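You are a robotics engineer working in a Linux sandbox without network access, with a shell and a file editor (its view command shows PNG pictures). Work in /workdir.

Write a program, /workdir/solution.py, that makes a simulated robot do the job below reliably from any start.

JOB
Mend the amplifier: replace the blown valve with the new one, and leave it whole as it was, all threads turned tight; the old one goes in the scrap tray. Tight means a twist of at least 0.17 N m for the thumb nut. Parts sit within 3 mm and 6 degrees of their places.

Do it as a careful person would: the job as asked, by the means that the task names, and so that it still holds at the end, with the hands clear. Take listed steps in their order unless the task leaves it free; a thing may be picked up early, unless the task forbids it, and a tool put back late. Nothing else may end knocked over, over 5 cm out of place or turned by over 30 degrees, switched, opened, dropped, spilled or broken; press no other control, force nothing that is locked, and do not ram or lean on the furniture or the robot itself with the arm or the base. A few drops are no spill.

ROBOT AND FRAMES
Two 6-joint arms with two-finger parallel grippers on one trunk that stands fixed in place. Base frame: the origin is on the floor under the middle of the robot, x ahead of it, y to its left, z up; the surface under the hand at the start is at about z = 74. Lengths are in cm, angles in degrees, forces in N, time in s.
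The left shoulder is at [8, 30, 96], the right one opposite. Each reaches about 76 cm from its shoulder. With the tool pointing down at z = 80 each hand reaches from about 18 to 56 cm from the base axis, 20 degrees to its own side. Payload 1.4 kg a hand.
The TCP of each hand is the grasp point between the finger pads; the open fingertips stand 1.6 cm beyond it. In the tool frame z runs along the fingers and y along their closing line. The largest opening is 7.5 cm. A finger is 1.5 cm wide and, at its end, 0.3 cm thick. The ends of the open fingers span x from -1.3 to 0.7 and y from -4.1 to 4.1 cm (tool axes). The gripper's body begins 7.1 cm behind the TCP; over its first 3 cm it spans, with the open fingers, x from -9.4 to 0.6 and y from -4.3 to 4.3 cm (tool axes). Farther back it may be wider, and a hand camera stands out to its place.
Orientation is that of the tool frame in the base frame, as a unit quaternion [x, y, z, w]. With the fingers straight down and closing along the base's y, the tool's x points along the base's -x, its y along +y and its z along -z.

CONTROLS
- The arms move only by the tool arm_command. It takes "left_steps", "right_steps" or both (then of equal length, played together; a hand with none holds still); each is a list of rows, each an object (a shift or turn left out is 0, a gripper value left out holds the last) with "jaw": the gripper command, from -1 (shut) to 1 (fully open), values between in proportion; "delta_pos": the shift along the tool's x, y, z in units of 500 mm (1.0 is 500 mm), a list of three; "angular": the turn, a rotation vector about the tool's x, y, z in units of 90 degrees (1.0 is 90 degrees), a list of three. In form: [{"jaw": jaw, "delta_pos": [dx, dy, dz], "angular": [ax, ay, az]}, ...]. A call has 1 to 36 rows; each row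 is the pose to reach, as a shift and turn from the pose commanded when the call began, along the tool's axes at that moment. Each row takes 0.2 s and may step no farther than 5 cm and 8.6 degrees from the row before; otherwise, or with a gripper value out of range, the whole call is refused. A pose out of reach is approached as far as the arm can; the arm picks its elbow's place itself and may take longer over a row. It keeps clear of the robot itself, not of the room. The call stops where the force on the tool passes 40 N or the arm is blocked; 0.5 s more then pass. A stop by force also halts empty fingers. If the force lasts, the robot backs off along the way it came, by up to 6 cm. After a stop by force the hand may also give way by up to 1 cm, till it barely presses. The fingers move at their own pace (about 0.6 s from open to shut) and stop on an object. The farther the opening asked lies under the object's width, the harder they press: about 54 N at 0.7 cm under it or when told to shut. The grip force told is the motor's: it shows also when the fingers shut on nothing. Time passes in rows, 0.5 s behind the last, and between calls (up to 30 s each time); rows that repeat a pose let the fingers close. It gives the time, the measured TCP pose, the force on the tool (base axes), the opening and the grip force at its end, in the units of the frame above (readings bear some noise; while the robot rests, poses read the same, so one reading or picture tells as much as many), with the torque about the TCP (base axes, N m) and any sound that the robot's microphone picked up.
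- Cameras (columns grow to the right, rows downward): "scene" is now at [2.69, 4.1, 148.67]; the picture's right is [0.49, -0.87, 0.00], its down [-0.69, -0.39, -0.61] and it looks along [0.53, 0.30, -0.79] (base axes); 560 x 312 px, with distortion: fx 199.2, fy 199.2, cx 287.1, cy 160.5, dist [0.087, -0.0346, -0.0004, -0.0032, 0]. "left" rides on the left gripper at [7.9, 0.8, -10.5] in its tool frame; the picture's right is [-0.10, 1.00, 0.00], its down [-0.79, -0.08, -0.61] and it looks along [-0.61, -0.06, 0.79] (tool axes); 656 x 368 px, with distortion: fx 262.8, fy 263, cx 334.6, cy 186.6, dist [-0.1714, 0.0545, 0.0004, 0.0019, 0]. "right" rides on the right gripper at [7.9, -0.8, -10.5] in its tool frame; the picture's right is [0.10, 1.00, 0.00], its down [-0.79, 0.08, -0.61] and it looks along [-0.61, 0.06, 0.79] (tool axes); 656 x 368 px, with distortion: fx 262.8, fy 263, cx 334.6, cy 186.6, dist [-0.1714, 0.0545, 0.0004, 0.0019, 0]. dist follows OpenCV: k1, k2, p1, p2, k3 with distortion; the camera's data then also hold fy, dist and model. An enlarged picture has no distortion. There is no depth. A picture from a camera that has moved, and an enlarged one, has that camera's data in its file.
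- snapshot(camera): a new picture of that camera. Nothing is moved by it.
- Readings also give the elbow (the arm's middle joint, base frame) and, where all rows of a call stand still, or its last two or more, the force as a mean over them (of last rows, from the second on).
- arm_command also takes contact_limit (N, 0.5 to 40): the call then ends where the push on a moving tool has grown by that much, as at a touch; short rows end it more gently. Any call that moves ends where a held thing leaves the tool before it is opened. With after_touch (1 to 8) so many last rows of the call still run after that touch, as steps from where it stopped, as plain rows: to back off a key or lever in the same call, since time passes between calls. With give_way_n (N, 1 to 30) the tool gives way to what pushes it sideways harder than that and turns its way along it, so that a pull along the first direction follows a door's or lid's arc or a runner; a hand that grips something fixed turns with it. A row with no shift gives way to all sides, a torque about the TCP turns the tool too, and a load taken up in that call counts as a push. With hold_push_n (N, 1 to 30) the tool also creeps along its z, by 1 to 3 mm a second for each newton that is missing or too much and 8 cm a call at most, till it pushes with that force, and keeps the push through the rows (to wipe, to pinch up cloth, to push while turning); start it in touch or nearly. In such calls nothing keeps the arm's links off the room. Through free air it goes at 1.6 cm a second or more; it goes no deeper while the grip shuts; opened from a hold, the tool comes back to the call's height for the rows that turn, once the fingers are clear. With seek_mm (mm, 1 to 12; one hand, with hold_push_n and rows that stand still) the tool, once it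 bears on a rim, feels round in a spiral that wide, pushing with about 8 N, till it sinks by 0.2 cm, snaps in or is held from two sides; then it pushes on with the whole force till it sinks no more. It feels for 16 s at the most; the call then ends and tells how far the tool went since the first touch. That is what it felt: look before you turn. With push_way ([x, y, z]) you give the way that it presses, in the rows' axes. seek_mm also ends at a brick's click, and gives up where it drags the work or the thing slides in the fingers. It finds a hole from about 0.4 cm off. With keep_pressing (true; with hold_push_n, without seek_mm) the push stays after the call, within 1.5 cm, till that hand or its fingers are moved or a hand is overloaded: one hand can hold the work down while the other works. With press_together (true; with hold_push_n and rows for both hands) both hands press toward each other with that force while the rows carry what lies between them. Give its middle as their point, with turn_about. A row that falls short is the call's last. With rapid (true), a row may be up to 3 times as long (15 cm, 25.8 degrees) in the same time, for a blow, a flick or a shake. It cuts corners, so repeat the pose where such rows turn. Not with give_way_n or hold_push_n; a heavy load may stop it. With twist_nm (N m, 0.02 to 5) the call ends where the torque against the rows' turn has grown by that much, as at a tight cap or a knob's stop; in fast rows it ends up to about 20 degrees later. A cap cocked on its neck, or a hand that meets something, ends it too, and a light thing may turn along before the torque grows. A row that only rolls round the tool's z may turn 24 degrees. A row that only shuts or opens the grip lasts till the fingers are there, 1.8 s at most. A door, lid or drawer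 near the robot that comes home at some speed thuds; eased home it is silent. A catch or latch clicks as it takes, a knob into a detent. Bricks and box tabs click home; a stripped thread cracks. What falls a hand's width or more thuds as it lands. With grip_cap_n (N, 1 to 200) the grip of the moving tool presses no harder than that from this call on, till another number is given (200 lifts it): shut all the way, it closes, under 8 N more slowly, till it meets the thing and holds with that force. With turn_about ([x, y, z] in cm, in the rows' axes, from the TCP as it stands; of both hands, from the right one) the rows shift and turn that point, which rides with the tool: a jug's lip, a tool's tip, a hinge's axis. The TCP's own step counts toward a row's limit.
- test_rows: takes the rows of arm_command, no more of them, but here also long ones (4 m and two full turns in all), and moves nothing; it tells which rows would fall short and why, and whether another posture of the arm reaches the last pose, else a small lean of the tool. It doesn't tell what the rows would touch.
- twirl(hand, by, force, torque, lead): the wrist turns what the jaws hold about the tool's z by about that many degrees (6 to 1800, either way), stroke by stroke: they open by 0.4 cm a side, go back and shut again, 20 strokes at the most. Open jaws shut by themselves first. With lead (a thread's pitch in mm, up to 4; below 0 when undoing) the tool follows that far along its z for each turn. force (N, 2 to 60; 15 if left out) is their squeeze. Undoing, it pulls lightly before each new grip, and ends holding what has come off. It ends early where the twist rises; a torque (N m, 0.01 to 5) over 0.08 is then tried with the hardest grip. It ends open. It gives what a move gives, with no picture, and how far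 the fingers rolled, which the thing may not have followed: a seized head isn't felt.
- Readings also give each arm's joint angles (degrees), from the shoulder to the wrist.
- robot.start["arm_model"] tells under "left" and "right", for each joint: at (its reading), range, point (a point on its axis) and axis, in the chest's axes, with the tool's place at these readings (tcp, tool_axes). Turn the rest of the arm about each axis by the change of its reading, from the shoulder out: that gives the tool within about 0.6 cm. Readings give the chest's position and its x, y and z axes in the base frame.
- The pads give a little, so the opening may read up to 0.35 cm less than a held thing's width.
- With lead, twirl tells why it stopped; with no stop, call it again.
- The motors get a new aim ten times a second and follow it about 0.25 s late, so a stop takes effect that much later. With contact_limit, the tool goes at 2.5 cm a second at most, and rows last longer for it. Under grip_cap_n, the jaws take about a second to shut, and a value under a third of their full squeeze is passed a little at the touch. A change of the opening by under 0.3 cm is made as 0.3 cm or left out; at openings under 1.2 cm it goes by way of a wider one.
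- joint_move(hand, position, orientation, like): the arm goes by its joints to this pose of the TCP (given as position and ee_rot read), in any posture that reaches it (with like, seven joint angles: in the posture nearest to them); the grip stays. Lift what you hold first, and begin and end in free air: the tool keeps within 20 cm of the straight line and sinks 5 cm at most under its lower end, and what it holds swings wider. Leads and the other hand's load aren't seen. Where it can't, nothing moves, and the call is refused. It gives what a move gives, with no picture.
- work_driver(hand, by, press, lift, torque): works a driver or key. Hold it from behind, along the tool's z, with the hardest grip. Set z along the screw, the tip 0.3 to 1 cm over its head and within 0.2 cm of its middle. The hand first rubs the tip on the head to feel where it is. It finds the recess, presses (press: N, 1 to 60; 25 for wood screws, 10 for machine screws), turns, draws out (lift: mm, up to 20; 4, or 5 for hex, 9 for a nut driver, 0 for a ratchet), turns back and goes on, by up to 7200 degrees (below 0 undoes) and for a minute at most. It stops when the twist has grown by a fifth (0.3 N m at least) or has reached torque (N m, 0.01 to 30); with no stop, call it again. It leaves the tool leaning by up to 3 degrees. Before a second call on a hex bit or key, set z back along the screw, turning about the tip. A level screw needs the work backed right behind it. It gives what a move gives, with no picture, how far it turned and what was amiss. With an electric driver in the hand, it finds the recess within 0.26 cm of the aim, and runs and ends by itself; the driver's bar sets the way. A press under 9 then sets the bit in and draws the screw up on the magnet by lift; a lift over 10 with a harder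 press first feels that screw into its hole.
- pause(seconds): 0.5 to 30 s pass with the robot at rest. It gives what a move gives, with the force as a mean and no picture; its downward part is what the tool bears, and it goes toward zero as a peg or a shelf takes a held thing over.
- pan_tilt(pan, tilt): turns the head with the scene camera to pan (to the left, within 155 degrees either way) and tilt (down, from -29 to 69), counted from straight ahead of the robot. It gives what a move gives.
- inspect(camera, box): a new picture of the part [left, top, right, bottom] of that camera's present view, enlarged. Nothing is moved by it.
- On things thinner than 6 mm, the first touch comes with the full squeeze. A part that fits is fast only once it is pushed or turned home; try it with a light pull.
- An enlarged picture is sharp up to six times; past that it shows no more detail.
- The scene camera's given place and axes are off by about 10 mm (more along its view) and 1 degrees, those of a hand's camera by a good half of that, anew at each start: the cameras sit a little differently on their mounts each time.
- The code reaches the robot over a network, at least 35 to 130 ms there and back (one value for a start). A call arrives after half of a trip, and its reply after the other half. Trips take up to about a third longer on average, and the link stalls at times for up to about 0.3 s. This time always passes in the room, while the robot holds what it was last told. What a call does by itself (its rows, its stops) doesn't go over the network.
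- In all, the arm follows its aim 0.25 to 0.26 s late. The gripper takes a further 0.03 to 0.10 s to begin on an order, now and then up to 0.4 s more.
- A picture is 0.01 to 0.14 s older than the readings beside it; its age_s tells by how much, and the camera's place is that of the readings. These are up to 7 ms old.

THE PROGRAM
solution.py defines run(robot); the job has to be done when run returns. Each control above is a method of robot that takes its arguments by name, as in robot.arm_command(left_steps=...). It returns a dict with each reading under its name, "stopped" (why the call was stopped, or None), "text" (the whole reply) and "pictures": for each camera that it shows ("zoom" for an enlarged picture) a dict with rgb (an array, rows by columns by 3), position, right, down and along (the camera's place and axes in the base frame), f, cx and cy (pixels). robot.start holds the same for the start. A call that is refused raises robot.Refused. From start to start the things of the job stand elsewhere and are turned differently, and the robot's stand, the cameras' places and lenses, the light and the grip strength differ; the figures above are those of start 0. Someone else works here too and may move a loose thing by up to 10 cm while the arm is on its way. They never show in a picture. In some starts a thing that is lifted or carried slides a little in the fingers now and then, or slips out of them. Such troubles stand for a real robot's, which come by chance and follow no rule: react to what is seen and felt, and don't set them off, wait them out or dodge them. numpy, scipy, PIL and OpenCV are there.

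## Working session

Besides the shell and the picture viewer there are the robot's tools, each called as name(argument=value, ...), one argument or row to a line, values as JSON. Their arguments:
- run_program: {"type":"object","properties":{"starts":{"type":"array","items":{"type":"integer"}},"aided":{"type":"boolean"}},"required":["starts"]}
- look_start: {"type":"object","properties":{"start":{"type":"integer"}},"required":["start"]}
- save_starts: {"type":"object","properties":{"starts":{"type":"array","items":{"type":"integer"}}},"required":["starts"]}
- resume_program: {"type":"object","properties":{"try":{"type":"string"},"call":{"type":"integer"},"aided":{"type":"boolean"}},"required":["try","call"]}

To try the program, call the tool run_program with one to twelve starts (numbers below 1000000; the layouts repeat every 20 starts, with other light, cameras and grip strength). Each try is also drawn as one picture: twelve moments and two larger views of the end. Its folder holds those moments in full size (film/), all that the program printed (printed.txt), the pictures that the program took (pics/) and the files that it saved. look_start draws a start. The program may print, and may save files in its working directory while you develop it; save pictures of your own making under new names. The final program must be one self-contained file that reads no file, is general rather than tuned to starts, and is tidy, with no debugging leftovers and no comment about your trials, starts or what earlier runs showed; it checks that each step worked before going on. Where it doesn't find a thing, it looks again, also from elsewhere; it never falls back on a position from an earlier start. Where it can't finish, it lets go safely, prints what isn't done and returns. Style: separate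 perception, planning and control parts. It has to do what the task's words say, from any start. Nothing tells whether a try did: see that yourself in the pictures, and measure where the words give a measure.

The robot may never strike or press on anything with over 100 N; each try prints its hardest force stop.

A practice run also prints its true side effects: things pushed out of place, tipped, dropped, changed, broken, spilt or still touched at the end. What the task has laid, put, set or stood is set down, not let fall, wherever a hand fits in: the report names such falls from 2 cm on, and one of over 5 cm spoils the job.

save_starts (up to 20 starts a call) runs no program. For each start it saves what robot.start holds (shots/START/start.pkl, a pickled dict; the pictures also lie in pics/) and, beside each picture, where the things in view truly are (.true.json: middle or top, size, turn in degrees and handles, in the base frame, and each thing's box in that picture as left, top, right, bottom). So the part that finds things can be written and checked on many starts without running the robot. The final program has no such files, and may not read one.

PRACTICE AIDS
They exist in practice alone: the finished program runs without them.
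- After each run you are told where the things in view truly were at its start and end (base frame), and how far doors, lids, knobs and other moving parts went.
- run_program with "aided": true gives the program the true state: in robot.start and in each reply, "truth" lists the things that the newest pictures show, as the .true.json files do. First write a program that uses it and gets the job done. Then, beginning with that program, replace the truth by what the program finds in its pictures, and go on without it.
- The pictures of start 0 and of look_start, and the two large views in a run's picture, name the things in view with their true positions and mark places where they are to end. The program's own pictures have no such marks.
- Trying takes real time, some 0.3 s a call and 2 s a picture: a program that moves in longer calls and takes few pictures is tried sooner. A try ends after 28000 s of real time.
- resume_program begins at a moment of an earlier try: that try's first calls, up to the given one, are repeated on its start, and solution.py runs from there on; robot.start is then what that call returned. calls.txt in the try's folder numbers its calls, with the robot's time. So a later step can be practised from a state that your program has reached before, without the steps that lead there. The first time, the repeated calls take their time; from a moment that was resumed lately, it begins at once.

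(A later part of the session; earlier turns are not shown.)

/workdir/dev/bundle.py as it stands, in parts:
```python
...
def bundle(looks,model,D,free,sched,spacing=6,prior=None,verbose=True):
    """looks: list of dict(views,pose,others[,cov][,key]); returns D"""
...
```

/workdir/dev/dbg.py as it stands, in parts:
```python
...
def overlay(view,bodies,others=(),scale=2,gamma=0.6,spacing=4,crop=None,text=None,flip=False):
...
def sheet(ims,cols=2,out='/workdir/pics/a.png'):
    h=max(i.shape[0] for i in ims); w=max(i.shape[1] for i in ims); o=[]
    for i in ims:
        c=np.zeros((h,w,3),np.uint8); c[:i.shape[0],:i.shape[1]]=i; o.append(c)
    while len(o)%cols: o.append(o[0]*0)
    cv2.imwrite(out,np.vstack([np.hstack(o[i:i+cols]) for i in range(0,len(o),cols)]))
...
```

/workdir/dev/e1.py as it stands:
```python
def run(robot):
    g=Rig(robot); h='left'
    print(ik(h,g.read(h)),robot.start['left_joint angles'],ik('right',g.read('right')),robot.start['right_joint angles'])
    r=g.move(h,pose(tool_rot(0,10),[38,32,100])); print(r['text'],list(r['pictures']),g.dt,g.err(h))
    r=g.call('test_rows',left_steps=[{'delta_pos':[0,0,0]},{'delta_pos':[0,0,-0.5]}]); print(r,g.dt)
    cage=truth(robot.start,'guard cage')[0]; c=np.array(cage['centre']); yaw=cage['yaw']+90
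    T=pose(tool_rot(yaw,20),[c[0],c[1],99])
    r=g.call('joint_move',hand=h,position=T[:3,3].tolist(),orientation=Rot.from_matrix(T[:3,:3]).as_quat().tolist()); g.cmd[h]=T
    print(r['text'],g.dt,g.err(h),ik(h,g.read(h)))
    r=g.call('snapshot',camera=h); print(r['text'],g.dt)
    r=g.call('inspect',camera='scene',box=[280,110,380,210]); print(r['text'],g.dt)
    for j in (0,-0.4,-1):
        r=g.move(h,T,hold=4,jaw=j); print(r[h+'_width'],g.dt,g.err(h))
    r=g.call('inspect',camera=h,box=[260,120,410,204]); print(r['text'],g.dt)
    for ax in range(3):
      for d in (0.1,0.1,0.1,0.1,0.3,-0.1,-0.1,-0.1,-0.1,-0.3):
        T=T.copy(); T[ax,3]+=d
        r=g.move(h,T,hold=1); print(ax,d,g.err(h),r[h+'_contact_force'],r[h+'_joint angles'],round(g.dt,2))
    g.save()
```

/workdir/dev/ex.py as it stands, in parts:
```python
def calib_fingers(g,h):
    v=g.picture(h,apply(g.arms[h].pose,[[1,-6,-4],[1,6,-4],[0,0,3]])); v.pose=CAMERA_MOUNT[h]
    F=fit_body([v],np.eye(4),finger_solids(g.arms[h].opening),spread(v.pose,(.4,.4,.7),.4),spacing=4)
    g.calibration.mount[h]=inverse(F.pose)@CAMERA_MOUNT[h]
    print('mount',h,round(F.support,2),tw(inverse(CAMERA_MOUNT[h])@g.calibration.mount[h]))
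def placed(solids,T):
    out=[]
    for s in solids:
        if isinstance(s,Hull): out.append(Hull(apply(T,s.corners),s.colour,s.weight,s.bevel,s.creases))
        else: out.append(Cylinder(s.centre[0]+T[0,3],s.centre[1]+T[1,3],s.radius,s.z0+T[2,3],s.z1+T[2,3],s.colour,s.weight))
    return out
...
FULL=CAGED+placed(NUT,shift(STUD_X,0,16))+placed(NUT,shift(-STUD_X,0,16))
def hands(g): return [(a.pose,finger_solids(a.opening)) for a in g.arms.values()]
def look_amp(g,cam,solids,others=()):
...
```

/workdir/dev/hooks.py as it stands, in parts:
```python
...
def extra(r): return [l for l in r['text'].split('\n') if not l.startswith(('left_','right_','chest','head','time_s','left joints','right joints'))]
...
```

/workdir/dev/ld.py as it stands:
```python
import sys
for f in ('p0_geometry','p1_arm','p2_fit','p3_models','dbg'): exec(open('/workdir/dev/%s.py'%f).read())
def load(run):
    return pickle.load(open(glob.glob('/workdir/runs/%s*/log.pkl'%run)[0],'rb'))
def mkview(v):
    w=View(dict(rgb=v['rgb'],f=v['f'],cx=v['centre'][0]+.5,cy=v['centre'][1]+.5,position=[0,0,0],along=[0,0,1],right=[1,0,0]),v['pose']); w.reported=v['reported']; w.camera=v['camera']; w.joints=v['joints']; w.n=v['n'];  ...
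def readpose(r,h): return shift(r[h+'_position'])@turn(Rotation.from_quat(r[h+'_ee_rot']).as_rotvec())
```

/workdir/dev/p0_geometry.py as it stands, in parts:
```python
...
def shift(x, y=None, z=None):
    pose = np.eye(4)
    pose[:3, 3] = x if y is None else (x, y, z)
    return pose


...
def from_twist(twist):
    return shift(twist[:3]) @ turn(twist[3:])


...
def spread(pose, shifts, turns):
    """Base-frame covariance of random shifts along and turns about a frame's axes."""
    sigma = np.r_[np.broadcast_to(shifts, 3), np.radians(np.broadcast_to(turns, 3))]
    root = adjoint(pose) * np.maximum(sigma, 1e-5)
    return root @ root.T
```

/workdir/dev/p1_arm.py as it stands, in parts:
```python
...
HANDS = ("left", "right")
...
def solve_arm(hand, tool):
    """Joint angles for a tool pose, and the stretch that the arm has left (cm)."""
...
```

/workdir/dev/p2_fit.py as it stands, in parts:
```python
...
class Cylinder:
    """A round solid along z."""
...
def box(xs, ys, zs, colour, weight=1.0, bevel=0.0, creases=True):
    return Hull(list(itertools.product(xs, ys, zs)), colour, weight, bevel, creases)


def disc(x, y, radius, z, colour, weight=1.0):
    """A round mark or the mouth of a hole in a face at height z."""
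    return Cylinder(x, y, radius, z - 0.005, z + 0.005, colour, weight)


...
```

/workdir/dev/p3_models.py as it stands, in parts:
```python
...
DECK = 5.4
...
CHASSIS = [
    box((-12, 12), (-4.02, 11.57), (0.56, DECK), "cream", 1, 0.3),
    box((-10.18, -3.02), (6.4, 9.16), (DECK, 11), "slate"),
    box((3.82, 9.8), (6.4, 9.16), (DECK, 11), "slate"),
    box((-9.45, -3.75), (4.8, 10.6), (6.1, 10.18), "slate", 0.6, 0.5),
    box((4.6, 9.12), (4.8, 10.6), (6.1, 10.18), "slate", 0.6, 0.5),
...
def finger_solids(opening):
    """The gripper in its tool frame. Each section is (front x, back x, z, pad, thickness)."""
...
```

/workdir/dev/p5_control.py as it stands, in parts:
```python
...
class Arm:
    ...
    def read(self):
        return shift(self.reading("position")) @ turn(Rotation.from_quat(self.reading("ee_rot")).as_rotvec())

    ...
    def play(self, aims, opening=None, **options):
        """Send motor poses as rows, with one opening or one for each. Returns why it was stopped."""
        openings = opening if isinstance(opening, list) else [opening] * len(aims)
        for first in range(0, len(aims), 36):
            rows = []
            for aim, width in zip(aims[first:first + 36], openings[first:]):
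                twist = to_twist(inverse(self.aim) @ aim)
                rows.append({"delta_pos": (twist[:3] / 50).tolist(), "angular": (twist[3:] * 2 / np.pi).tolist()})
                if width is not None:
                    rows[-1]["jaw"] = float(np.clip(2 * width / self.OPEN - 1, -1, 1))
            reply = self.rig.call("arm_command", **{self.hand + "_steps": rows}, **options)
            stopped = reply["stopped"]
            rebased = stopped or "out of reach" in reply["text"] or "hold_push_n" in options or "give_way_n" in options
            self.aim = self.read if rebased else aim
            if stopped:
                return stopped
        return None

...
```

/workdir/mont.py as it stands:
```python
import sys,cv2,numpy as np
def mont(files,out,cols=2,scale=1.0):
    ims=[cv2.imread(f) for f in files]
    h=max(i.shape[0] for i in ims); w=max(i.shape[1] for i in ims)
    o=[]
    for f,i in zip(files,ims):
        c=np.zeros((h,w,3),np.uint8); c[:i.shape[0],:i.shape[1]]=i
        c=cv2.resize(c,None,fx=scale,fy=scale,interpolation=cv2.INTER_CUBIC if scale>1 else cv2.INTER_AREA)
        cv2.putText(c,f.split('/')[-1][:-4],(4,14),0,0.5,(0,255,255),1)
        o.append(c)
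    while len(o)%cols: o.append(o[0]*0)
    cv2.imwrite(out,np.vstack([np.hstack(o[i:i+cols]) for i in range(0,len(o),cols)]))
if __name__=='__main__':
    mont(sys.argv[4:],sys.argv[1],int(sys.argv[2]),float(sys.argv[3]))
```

```bash
cd /workdir; python3 mont.py pics/a.png 3 1 runs/012*/pics/*.png; head -c 1000 runs/012*/printed.txt
```

```text
amp 3 left sup 0.82 amt 239 surprise 1.5 [-0.09  0.05 -0.08 -0.14 -0.06  0.22]
grip 2.81 t 309.5 F [ 0.2 -1.7  0.2] T [ 0.08 -0.14  0.06] w 2.81 g 26.4
0.5 t 310.6 F [-1.5 -0.1 -3.7] T [ 0.03 -0.11  0.03] w 2.81 g 26.6 [-0.02  0.   -0.56 -0.38  0.11  0.13] [([43.7, 13.3, 83.5], -83.0, 0, [79.5, 87.5])]
1 t 311.4 F [ 1.1 -1.3 -6.5] T [-0.09 -0.27 -0.01] w 2.81 g 26.5 [-0.03 -0.03 -0.99 -0.37  0.23  0.04] [([43.8, 13.2, 83.5], -83.0, 0, [79.5, 87.5])]
   [13] heard pop
1.5 t 312.3 F [ 1.4 -0.5 -3.3] T [-0.07 -0.07  0.02] w 2.81 g 26.2 [-0.02 -0.03 -0.83 -0.17  0.71  0.07] [([43.7, 13.3, 84.2], -83.0, 0, [80.2, 88.2])]
2 t 313.3 F [-5.8  2.  -2. ] T [-0.07 -0.1   0.  ] w 2.81 g 25.9 [-0.17  0.01 -0.31 -0.17  0.7   0.08] [([43.6, 13.3, 85.3], -83.0, 0, [81.3, 89.3])]
2.5 t 314.3 F [-6.1  2.5 -3.3] T [-0.08 -0.06  0.03] w 2.81 g 26.2 [-0.16  0.07 -0.33 -0.05  0.71  0.11] [([43.6, 13.3, 85.8], -83.0, 0, [81.8, 89.8])]
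3.5 t 315.5 F [ 0.1  0.5 -2.3] T [-0.02  0.    0.01] w 2.81 g 26.3 [-0.17 
```

View /workdir/pics/a.png

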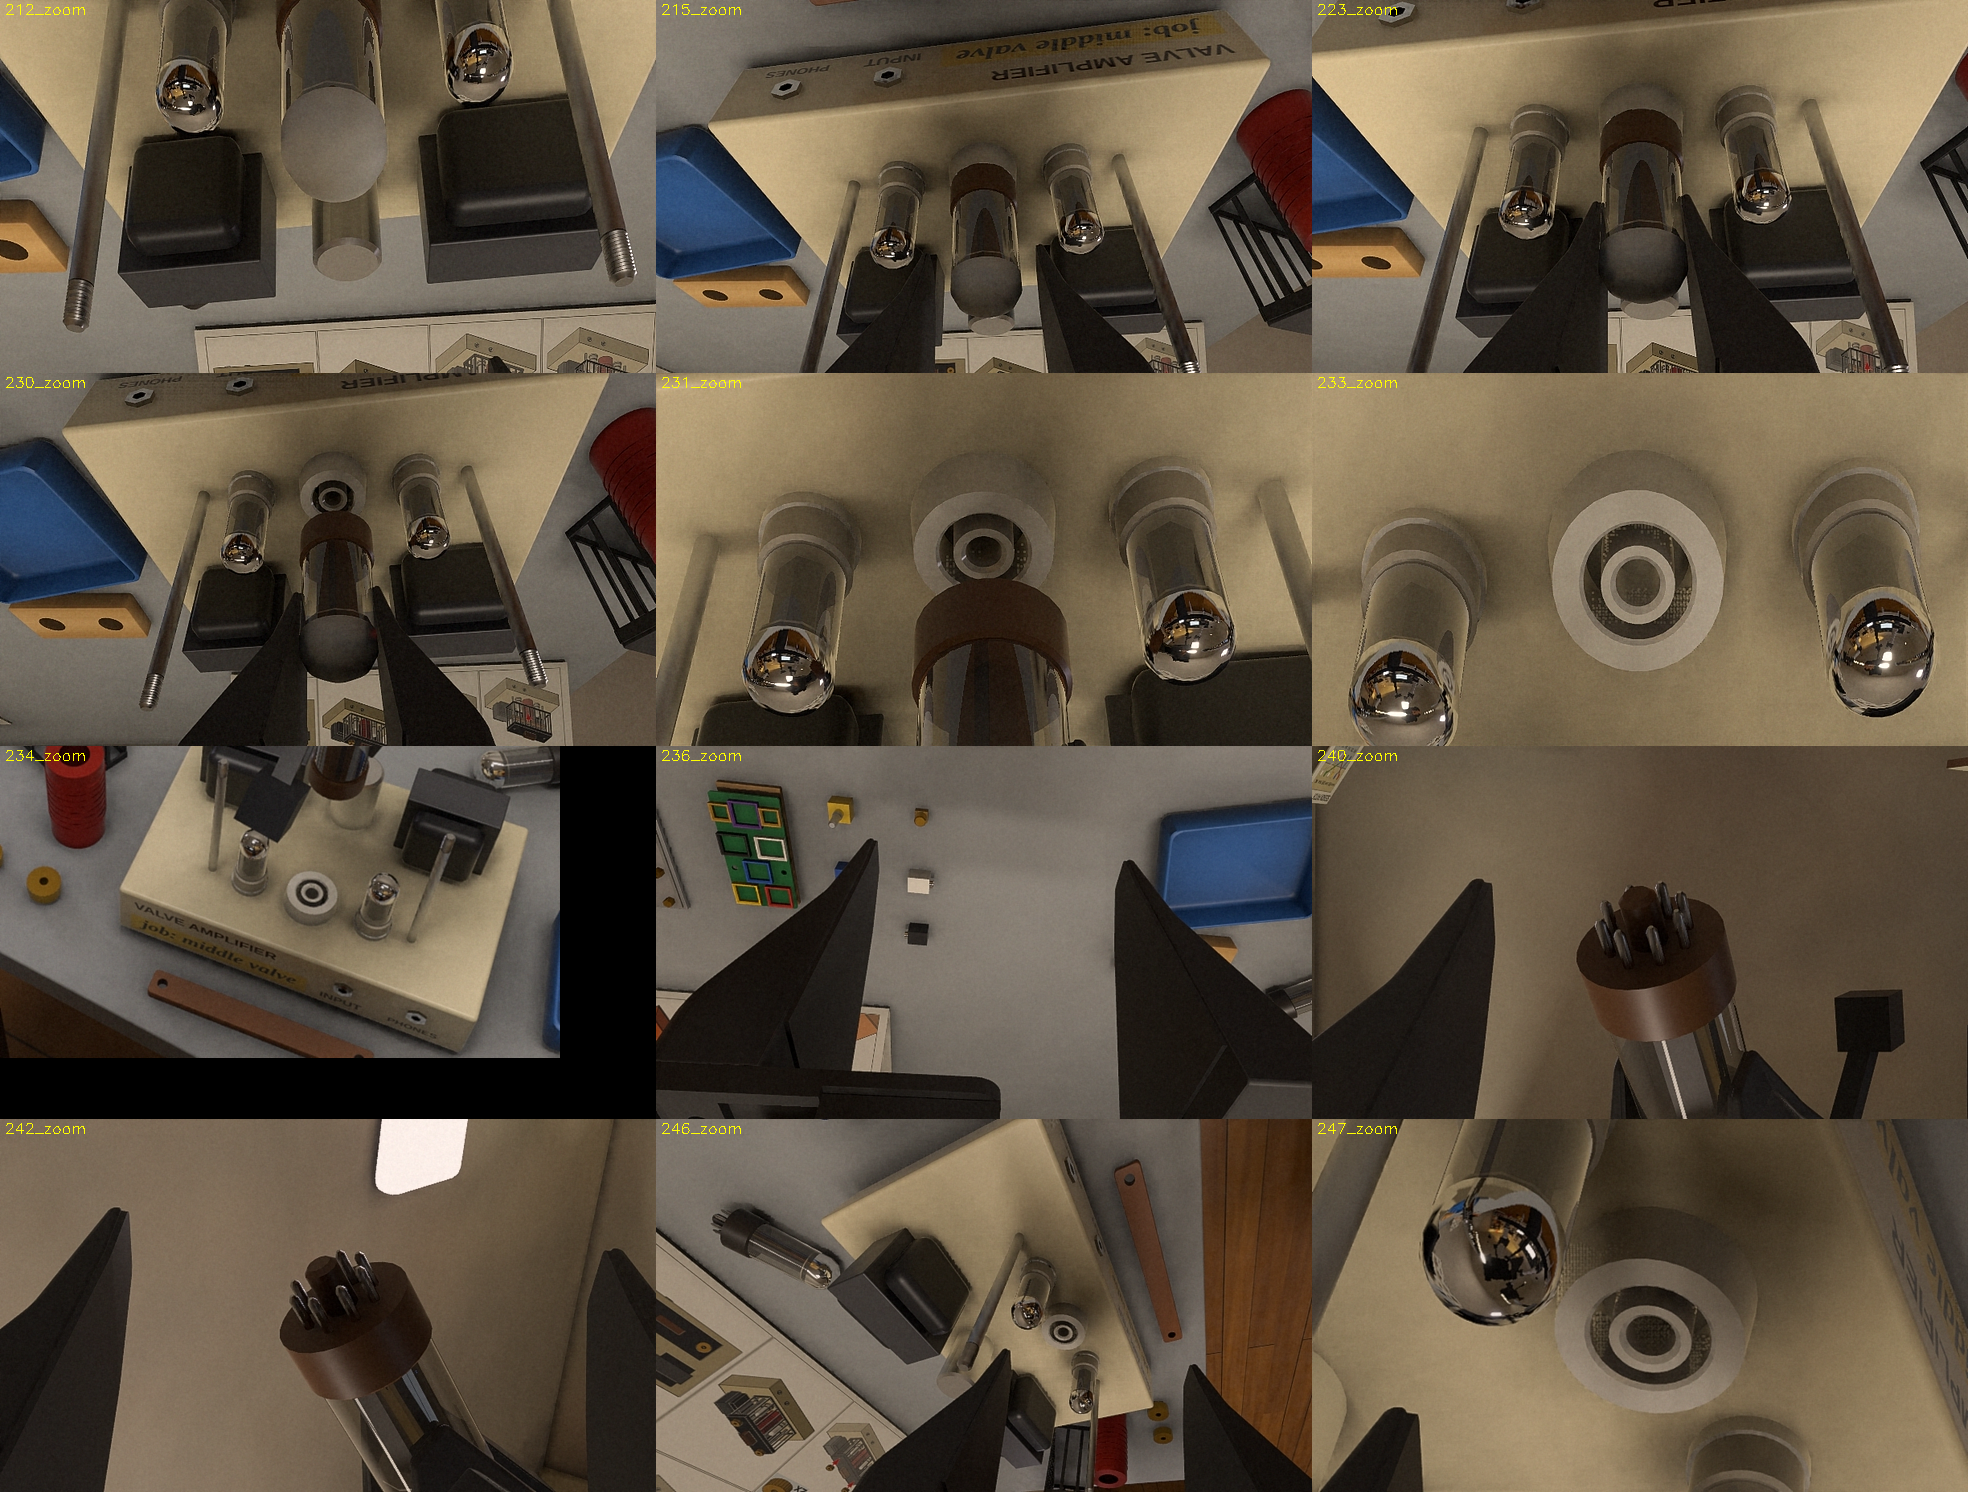

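```bash
cd /workdir/dev; cat bundle.py m2.py
```

```text
from scipy.spatial import cKDTree
def dim_jac(e,pose,solids,pert,spacing):
    """d(normal pixel)/d(dim) for every perturbed model"""
    view=e.view; eye=apply(inverse(pose),view.pose[:3,3]); J=np.zeros((len(e.points),len(pert)))
    idx={id(s):i for i,s in enumerate(solids)}; own=np.array([idx[id(o)] for o in e.owners])
    for k,(ps,changed) in enumerate(pert):
        for i in changed:
            m=own==i
            if not m.any(): continue
            step=spacing*np.linalg.norm(solids[i].corners.mean(0)-eye)/view.f
            P=np.vstack([o[0] for o in ps[i].outline(eye,step)])
            d,j=cKDTree(P).query(e.points[m]); dp=(P[j]-e.points[m])/1e-5; dp[d>1e-4]=0
            J[m,k]=(e.jacobian[m,:3]*dp).sum(1)
    return J
def bundle(looks,model,D,free,sched,spacing=6,prior=None,verbose=True):
    """looks: list of dict(views,pose,others[,cov][,key]); returns D"""
    D=dict(D); D0=dict(D); n=len(free)
    for reach,sig in sched:
        H=np.zeros((n,n)); b=np.zeros(n); store=[]; tot=0;cnt=0; cache={}
        for L in looks:
            for key in L.get('keys',[L.get('key')]):
              if key not in cache:
                mk=(lambda d: model(d)) if key is None else (lambda d: model(d,key))
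                solids=mk(D); pert=[]
                for f in free:
                    ps=mk({**D,f:D[f]+1e-5}); pert.append((ps,[i for i,(a,c) in enumerate(zip(solids,ps)) if a.weight and (np.abs(a.corners-c.corners).max()>0 or getattr(a,'bevel',0)!=getattr(c,'bevel',0))]))
                cache[key]=solids,pert
            Js=[];rs=[];ws=[]
            for v,key in zip(L['views'],L.get('keys',[L.get('key')]*9)):
                solids,pert=cache[key]
                e=Edges(v,L['pose'],solids,L.get('others',()),spacing)
                if len(e.points)<3: continue
                e.search(reach,max(1,reach/24))
                m=(e.quality*np.exp(-.5*(e.places/sig)**2))**1.5; sh=m/(0.12+m.sum(1,keepdims=True)); w=sh.sum(1)
                Js.append(np.hstack([e.jacobian,dim_jac(e,L['pose'],solids,pert,spacing)])); rs.append((sh*e.places).sum(1)/np.maximum(w,1e-9)); ws.append(w*np.maximum(e.weights,0.2*(e.weights>0)) )
            if not Js: store.append(None); continue
            J=np.vstack(Js);r=np.concatenate(rs);w=np.concatenate(ws); N=(J.T*w)@J; g=(J.T*w)@r
            tot+=w@r**2;cnt+=w.sum()
            App=N[:6,:6]+np.diag([3,3,3,1000,1000,1000]); gp=g[:6].copy()
            if 'cov' in L:
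                Ai=adjoint(inverse(L['pose0'])); K=np.linalg.inv(Ai@L['cov']@Ai.T+1e-10*np.eye(6)); App=App+K; gp-=K@to_twist(inverse(L['pose0'])@L['pose'])
            Ai=np.linalg.inv(App); H+=N[6:,6:]-N[6:,:6]@Ai@N[:6,6:]; b+=g[6:]-N[6:,:6]@Ai@gp; store.append((Ai,N[:6,6:],gp))
        d=np.linalg.solve(H+np.eye(n)*20,b) if n else np.zeros(0)
        for k,f in enumerate(free): D[f]+=d[k]
        for L,s in zip(looks,store):
            if s: L['pose']=L['pose']@from_twist(s[0]@(s[2]-s[1]@d))
        if verbose: print('reach',reach,'sig',sig,'rms',round(np.sqrt(tot/cnt),3),'n',int(cnt))
    sd=np.sqrt(np.diag(np.linalg.inv(H+np.eye(n)*1e-3))) if n else []
    print(' '.join(f'{f}={D[f]:.3f}({s:.3f})' for f,s in zip(free,sd)))
    return D
DF=dict(x1=0.6,z1=1.6,x2=-0.4,z2=1.6,zk=-1.0,xk=0.65,bk=-2.1,zb=-5.5,xb=0.7,bb=-5.2,t0=0.25,t1=0.65,t2=2.3,gap=0.0,ok=0.65,ob=0.7,o1=0.6)
def fingers(D,width):
    g=type('o',(),D); S=[]
    for s in (-1,1):
        def P(x,t,z): return (x,s*(width/2+g.gap+t),z)
        tip=[P(g.x1,0,g.z1),P(g.x2,0,g.z2),P(g.x1,g.t0,g.z1),P(g.x2,g.t0,g.z2)]
        mid=[P(g.xk,g.p1,g.zk),P(g.bk,g.p1,g.zk),P(g.xk,g.t1,g.zk),P(g.bk,.3,g.zk)]
        base=[P(g.xb,g.p2,g.zb),P(g.bb,g.p2,g.zb),P(g.xb,g.t2,g.zb),P(g.bb,.5,g.zb)]
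        S+=[Hull(tip+mid,'black',1,creases=False),Hull(mid+base,'black',1,creases=False)]
    S.append(box((-9.4,0.7),(-width/2-3,width/2+3),(-10,g.zb+.01),'black',0))
    return S
MOUNT={h:frame((7.92,.76*s,-10.5),(-.6087,-.0597*s,.7912),(-.0975*s,.9952,0)) for h,s in SIDE.items()}
def undist(p):
    K=np.array([[p['f'],0,p['cx']-.5],[0,p['fy'],p['cy']-.5],[0,0,1]]); N=K.copy(); N[1,1]=N[0,0]
    return {**p,'rgb':cv2.undistort(p['rgb'],K,np.array(p['dist']),None,N)}
def rd(r,h='left'):
    T=shift(r[h+'_position']); T[:3,:3]=Rotation.from_quat(r[h+'_ee_rot']).as_matrix(); return T
DF.update(x1=.65,z1=1.55,x2=-.45,z2=1.55,zk=-.7,xk=.7,bk=-2.0,xb=.9,bb=-5.2,t0=.27,t1=.55,t2=1.85,gap=0,p1=.05,p2=.12,zb=-5.)
```

```bash
cd /workdir/dev; cat > m3.py <<'EOF'
exec(open('/workdir/dev/ld.py').read()); exec(open('bundle.py').read())
exec(open('ex.py').read().split('def hands')[0].split("def placed")[0].replace('def calib_fingers','def _x')+'def placed'+open('ex.py').read().split('def hands')[0].split("def placed")[1])
L1,V1=load('011'); L2,V2=load('012')
print([(v['n'],v['camera']) for v in V1]); print([(v['n'],v['camera']) for v in V2])
D=dict(sx=6.8,sr=.3,st=17.3,vx=4.3,vr=1.2,vt=6.6,gr=.95,gt=10.2,kr=1.65,kt=6.6,k1=1.15,k2=.7,k3=.45,br=1.6,bt=8.0,ogr=1.45,ogt=12,hr=2.05,ht=14.2,hh=1.05,bx=7.6,by=.9,bh=.4)
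def model(D,key):
    g=type('o',(),D); S=CHASSIS[:6]
    for s in(-1,1):
        S=S+[Cylinder(s*g.sx,0,g.sr,DECK,g.st,'steel'),Cylinder(s*g.vx,0,g.vr,DECK,g.vt,'china'),Cylinder(s*g.vx,0,g.gr,g.vt,g.gt,'glass'),Cylinder(s*g.vx,0,.8,g.gt,g.gt+.8,'glass',0)]
    if key in('empty','old'): S+=[Cylinder(0,0,g.kr,DECK,g.kt,'china')]
    if key=='empty': S+=[disc(0,0,g.k1,g.kt,'glass'),disc(0,0,g.k2,g.kt+.01,'china'),disc(0,0,g.k3,g.kt+.02,'glass')]
    if key=='old': S+=[Cylinder(0,0,g.br,g.kt,g.bt,'brown'),Cylinder(0,0,g.ogr,g.bt,g.ogt,'glass'),Cylinder(0,0,1.2,g.ogt,13.3,'glass',0)]
    if key in('shield','bar'): S+=[Cylinder(0,0,g.hr,DECK,g.ht,'red'),disc(0,0,g.hh,g.ht,'black')]
    if key=='bar': S+=[box((-g.bx,g.bx),(-g.by,g.by),(g.ht,15),'brown')]
    return S
looks=[]
def add(V,n,key,extra=lambda v:[]):
    v=[x for x in V if x['n']==n][0]; w=mkview(v)
    oth=[(v['tools'][h],finger_solids(v['openings'][h])) for h in HANDS]+extra(v)
    looks.append(dict(views=[w],pose=v['amp'],others=oth,key=key,pose0=v['amp'],cov=spread(v['amp']@shift(0,0,10),.1,.3)))
for n in (26,27,29,30,32,33,36): add(V1,n,'bar')
for n in (56,57,60): add(V1,n,'shield')
for n in (81,82,84,85): add(V1,n,'old')
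add(V2,3,'old')
for n in (20,32,33): add(V2,n,'empty')
if __name__=='__main__':
    D=bundle(looks,model,D,[],[(10,4),(6,2)])
    D=bundle(looks,model,D,[k for k in D if k not in('bh','ogt')],[(16,6),(12,4),(8,3),(6,2),(4,1.5),(4,1)])
    sheet([overlay(L['views'][0],[(L['pose'],model(D,L['key']))],L['others'],scale=1) for L in looks[1::2]+looks[-2:-1]+looks[10:13:2]],3)
EOF
python3 m3.py
```

```text
[(2, 'left'), (4, 'left'), (11, 'left'), (13, 'left'), (15, 'left'), (17, 'left'), (18, 'scene'), (24, 'left'), (26, 'left'), (27, 'left'), (29, 'left'), (30, 'left'), (32, 'left'), (33, 'left'), (36, 'left'), (43, 'left'), (45, 'left'), (47, 'left'), (53, 'left'), (56, 'left'), (57, 'left'), (60, 'left'), (66, 'left'), (68, 'left'), (70, 'left'), (72, 'left'), (78, 'left'), (81, 'left'), (82, 'left'), (84, 'left'), (85, 'left')]
[(3, 'left'), (10, 'left'), (17, 'left'), (18, 'left'), (20, 'left'), (21, 'scene'), (23, 'right'), (26, 'right'), (28, 'right'), (32, 'right'), (33, 'right')]
reach 10 sig 4 rms 2.174 n 8726
reach 6 sig 2 rms 1.119 n 7985

reach 16 sig 6 rms 2.154 n 9548
reach 12 sig 4 rms 1.256 n 9314
reach 8 sig 3 rms 1.002 n 9061
reach 6 sig 2 rms 0.802 n 8619
reach 4 sig 1.5 rms 0.695 n 8244
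reach 4 sig 1 rms 0.576 n 7613
sx=6.806(0.002) sr=0.294(0.001) st=17.175(0.007) vx=4.209(0.002) vr=1.078(0.002) vt=6.691(0.008) gr=0.888(0.001) gt=10.305(0.010) kr=1.629(0.002) kt=6.850(0.007) k1=1.023(0.002) k2=0.696(0.003) k3=0.419(0.004) br=1.596(0.004) bt=8.337(0.017) ogr=1.394(0.003) hr=2.061(0.002) ht=14.219(0.004) hh=1.086(0.004) bx=7.581(0.006) by=0.890(0.001)
```

View /workdir/pics/a.png

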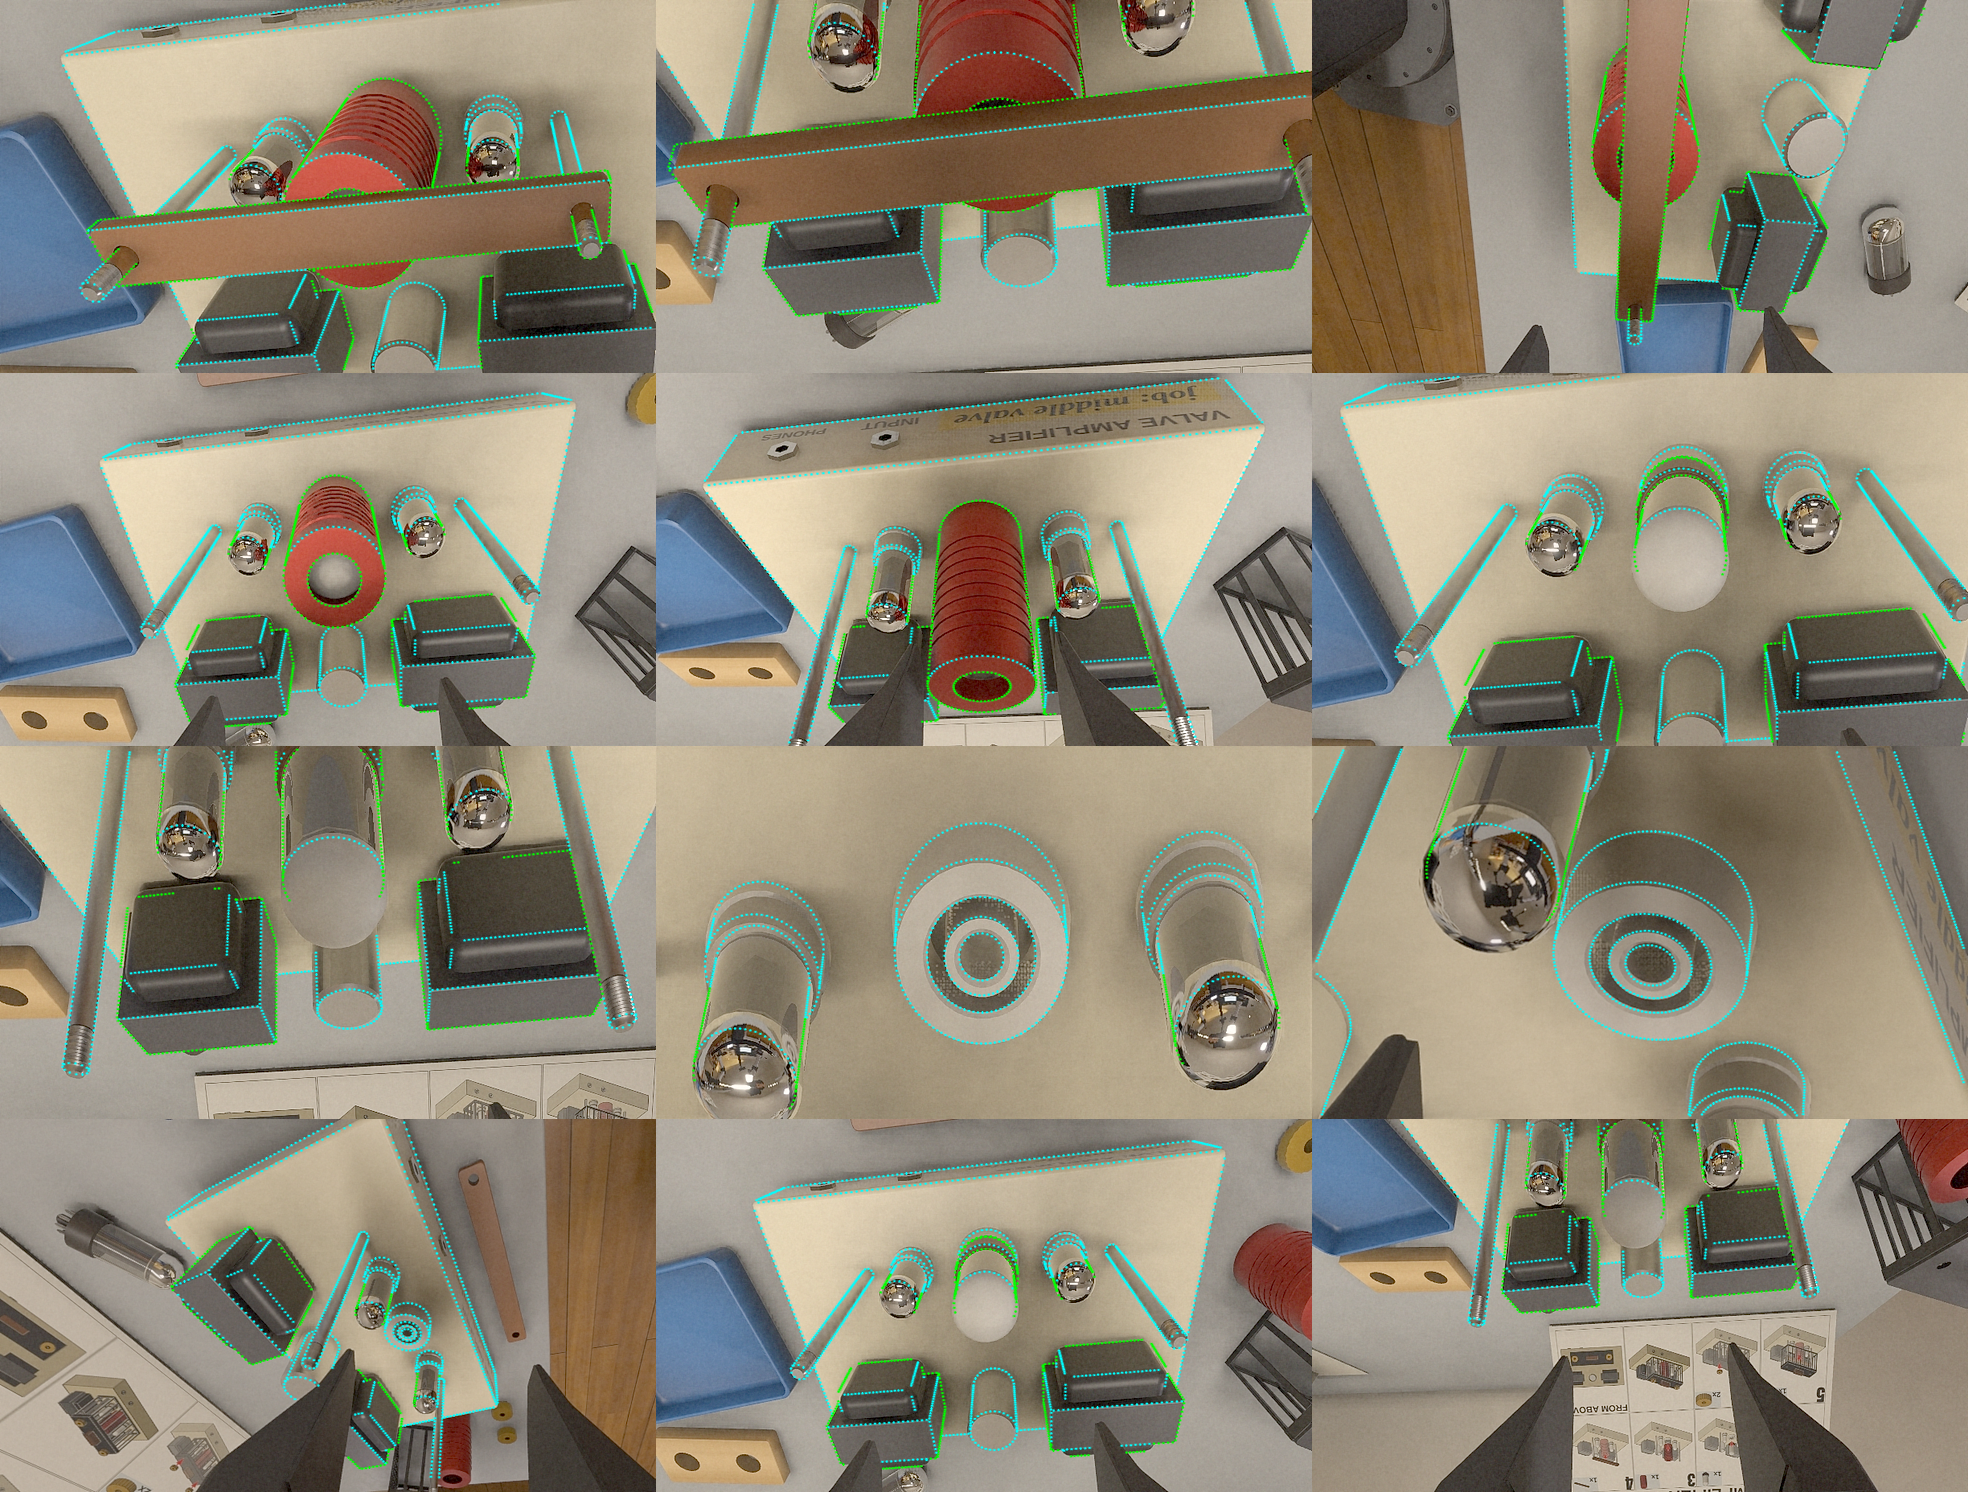

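```bash
cd /workdir/dev; cat > t8.py <<'EOF'
exec(open('/workdir/dev/ld.py').read())
import base64,zlib
import matplotlib; matplotlib.use('Agg'); import matplotlib.pyplot as plt
def st(f): return pickle.loads(zlib.decompress(base64.b64decode(open('/workdir/runs/'+f).read())))
R=[]
for run,s in (('011','010_start0/state_e.txt'),('012','011_start0/state_i.txt')):
    L,V=load(run); aim=st(s)['aims']['left']; prev=None
    for i,(n,k,r) in enumerate(L):
        if n!='arm_command' or 'left_steps' not in k: continue
        rows=k['left_steps']; T=[aim@from_twist(np.r_[np.array(x['delta_pos'])*50,np.array(x['angular'])*np.pi/2]) for x in rows]
        before=solve_arm('left',([aim]+T)[-2])[0]; start=solve_arm('left',aim)[0]; aim=T[-1]
        qa=solve_arm('left',aim)[0]; qr=solve_arm('left',readpose(r,'left'))[0]
        if prev is not None:
            R.append(np.r_[qr-qa,qa-before,qa-start,qr-prev,len(rows)])
            if run=='012' or i<30: print(run,i+1,len(rows),'cmd',qa-start,'moved',qr-prev,'err',qr-qa)
        prev=qr
R=np.array(R); f,ax=plt.subplots(2,6,figsize=(20,7))
for j in range(6):
    ax[0,j].scatter(np.sign(R[:,6+j])*np.sqrt(abs(R[:,6+j])),R[:,j],s=8); ax[0,j].grid(); ax[1,j].scatter(np.sign(R[:,18+j])*np.sqrt(abs(R[:,18+j])),R[:,j],s=8); ax[1,j].grid()
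plt.tight_layout(); plt.savefig('/workdir/pics/a.png')
EOF
python3 t8.py 2>&1 | cut -c1-190 | head -48
```

```text
Traceback (most recent call last):
  File "/workdir/dev/t8.py", line 3, in <module>
    import matplotlib; matplotlib.use('Agg'); import matplotlib.pyplot as plt
    ^^^^^^^^^^^^^^^^^
ModuleNotFoundError: No module named 'matplotlib'
```

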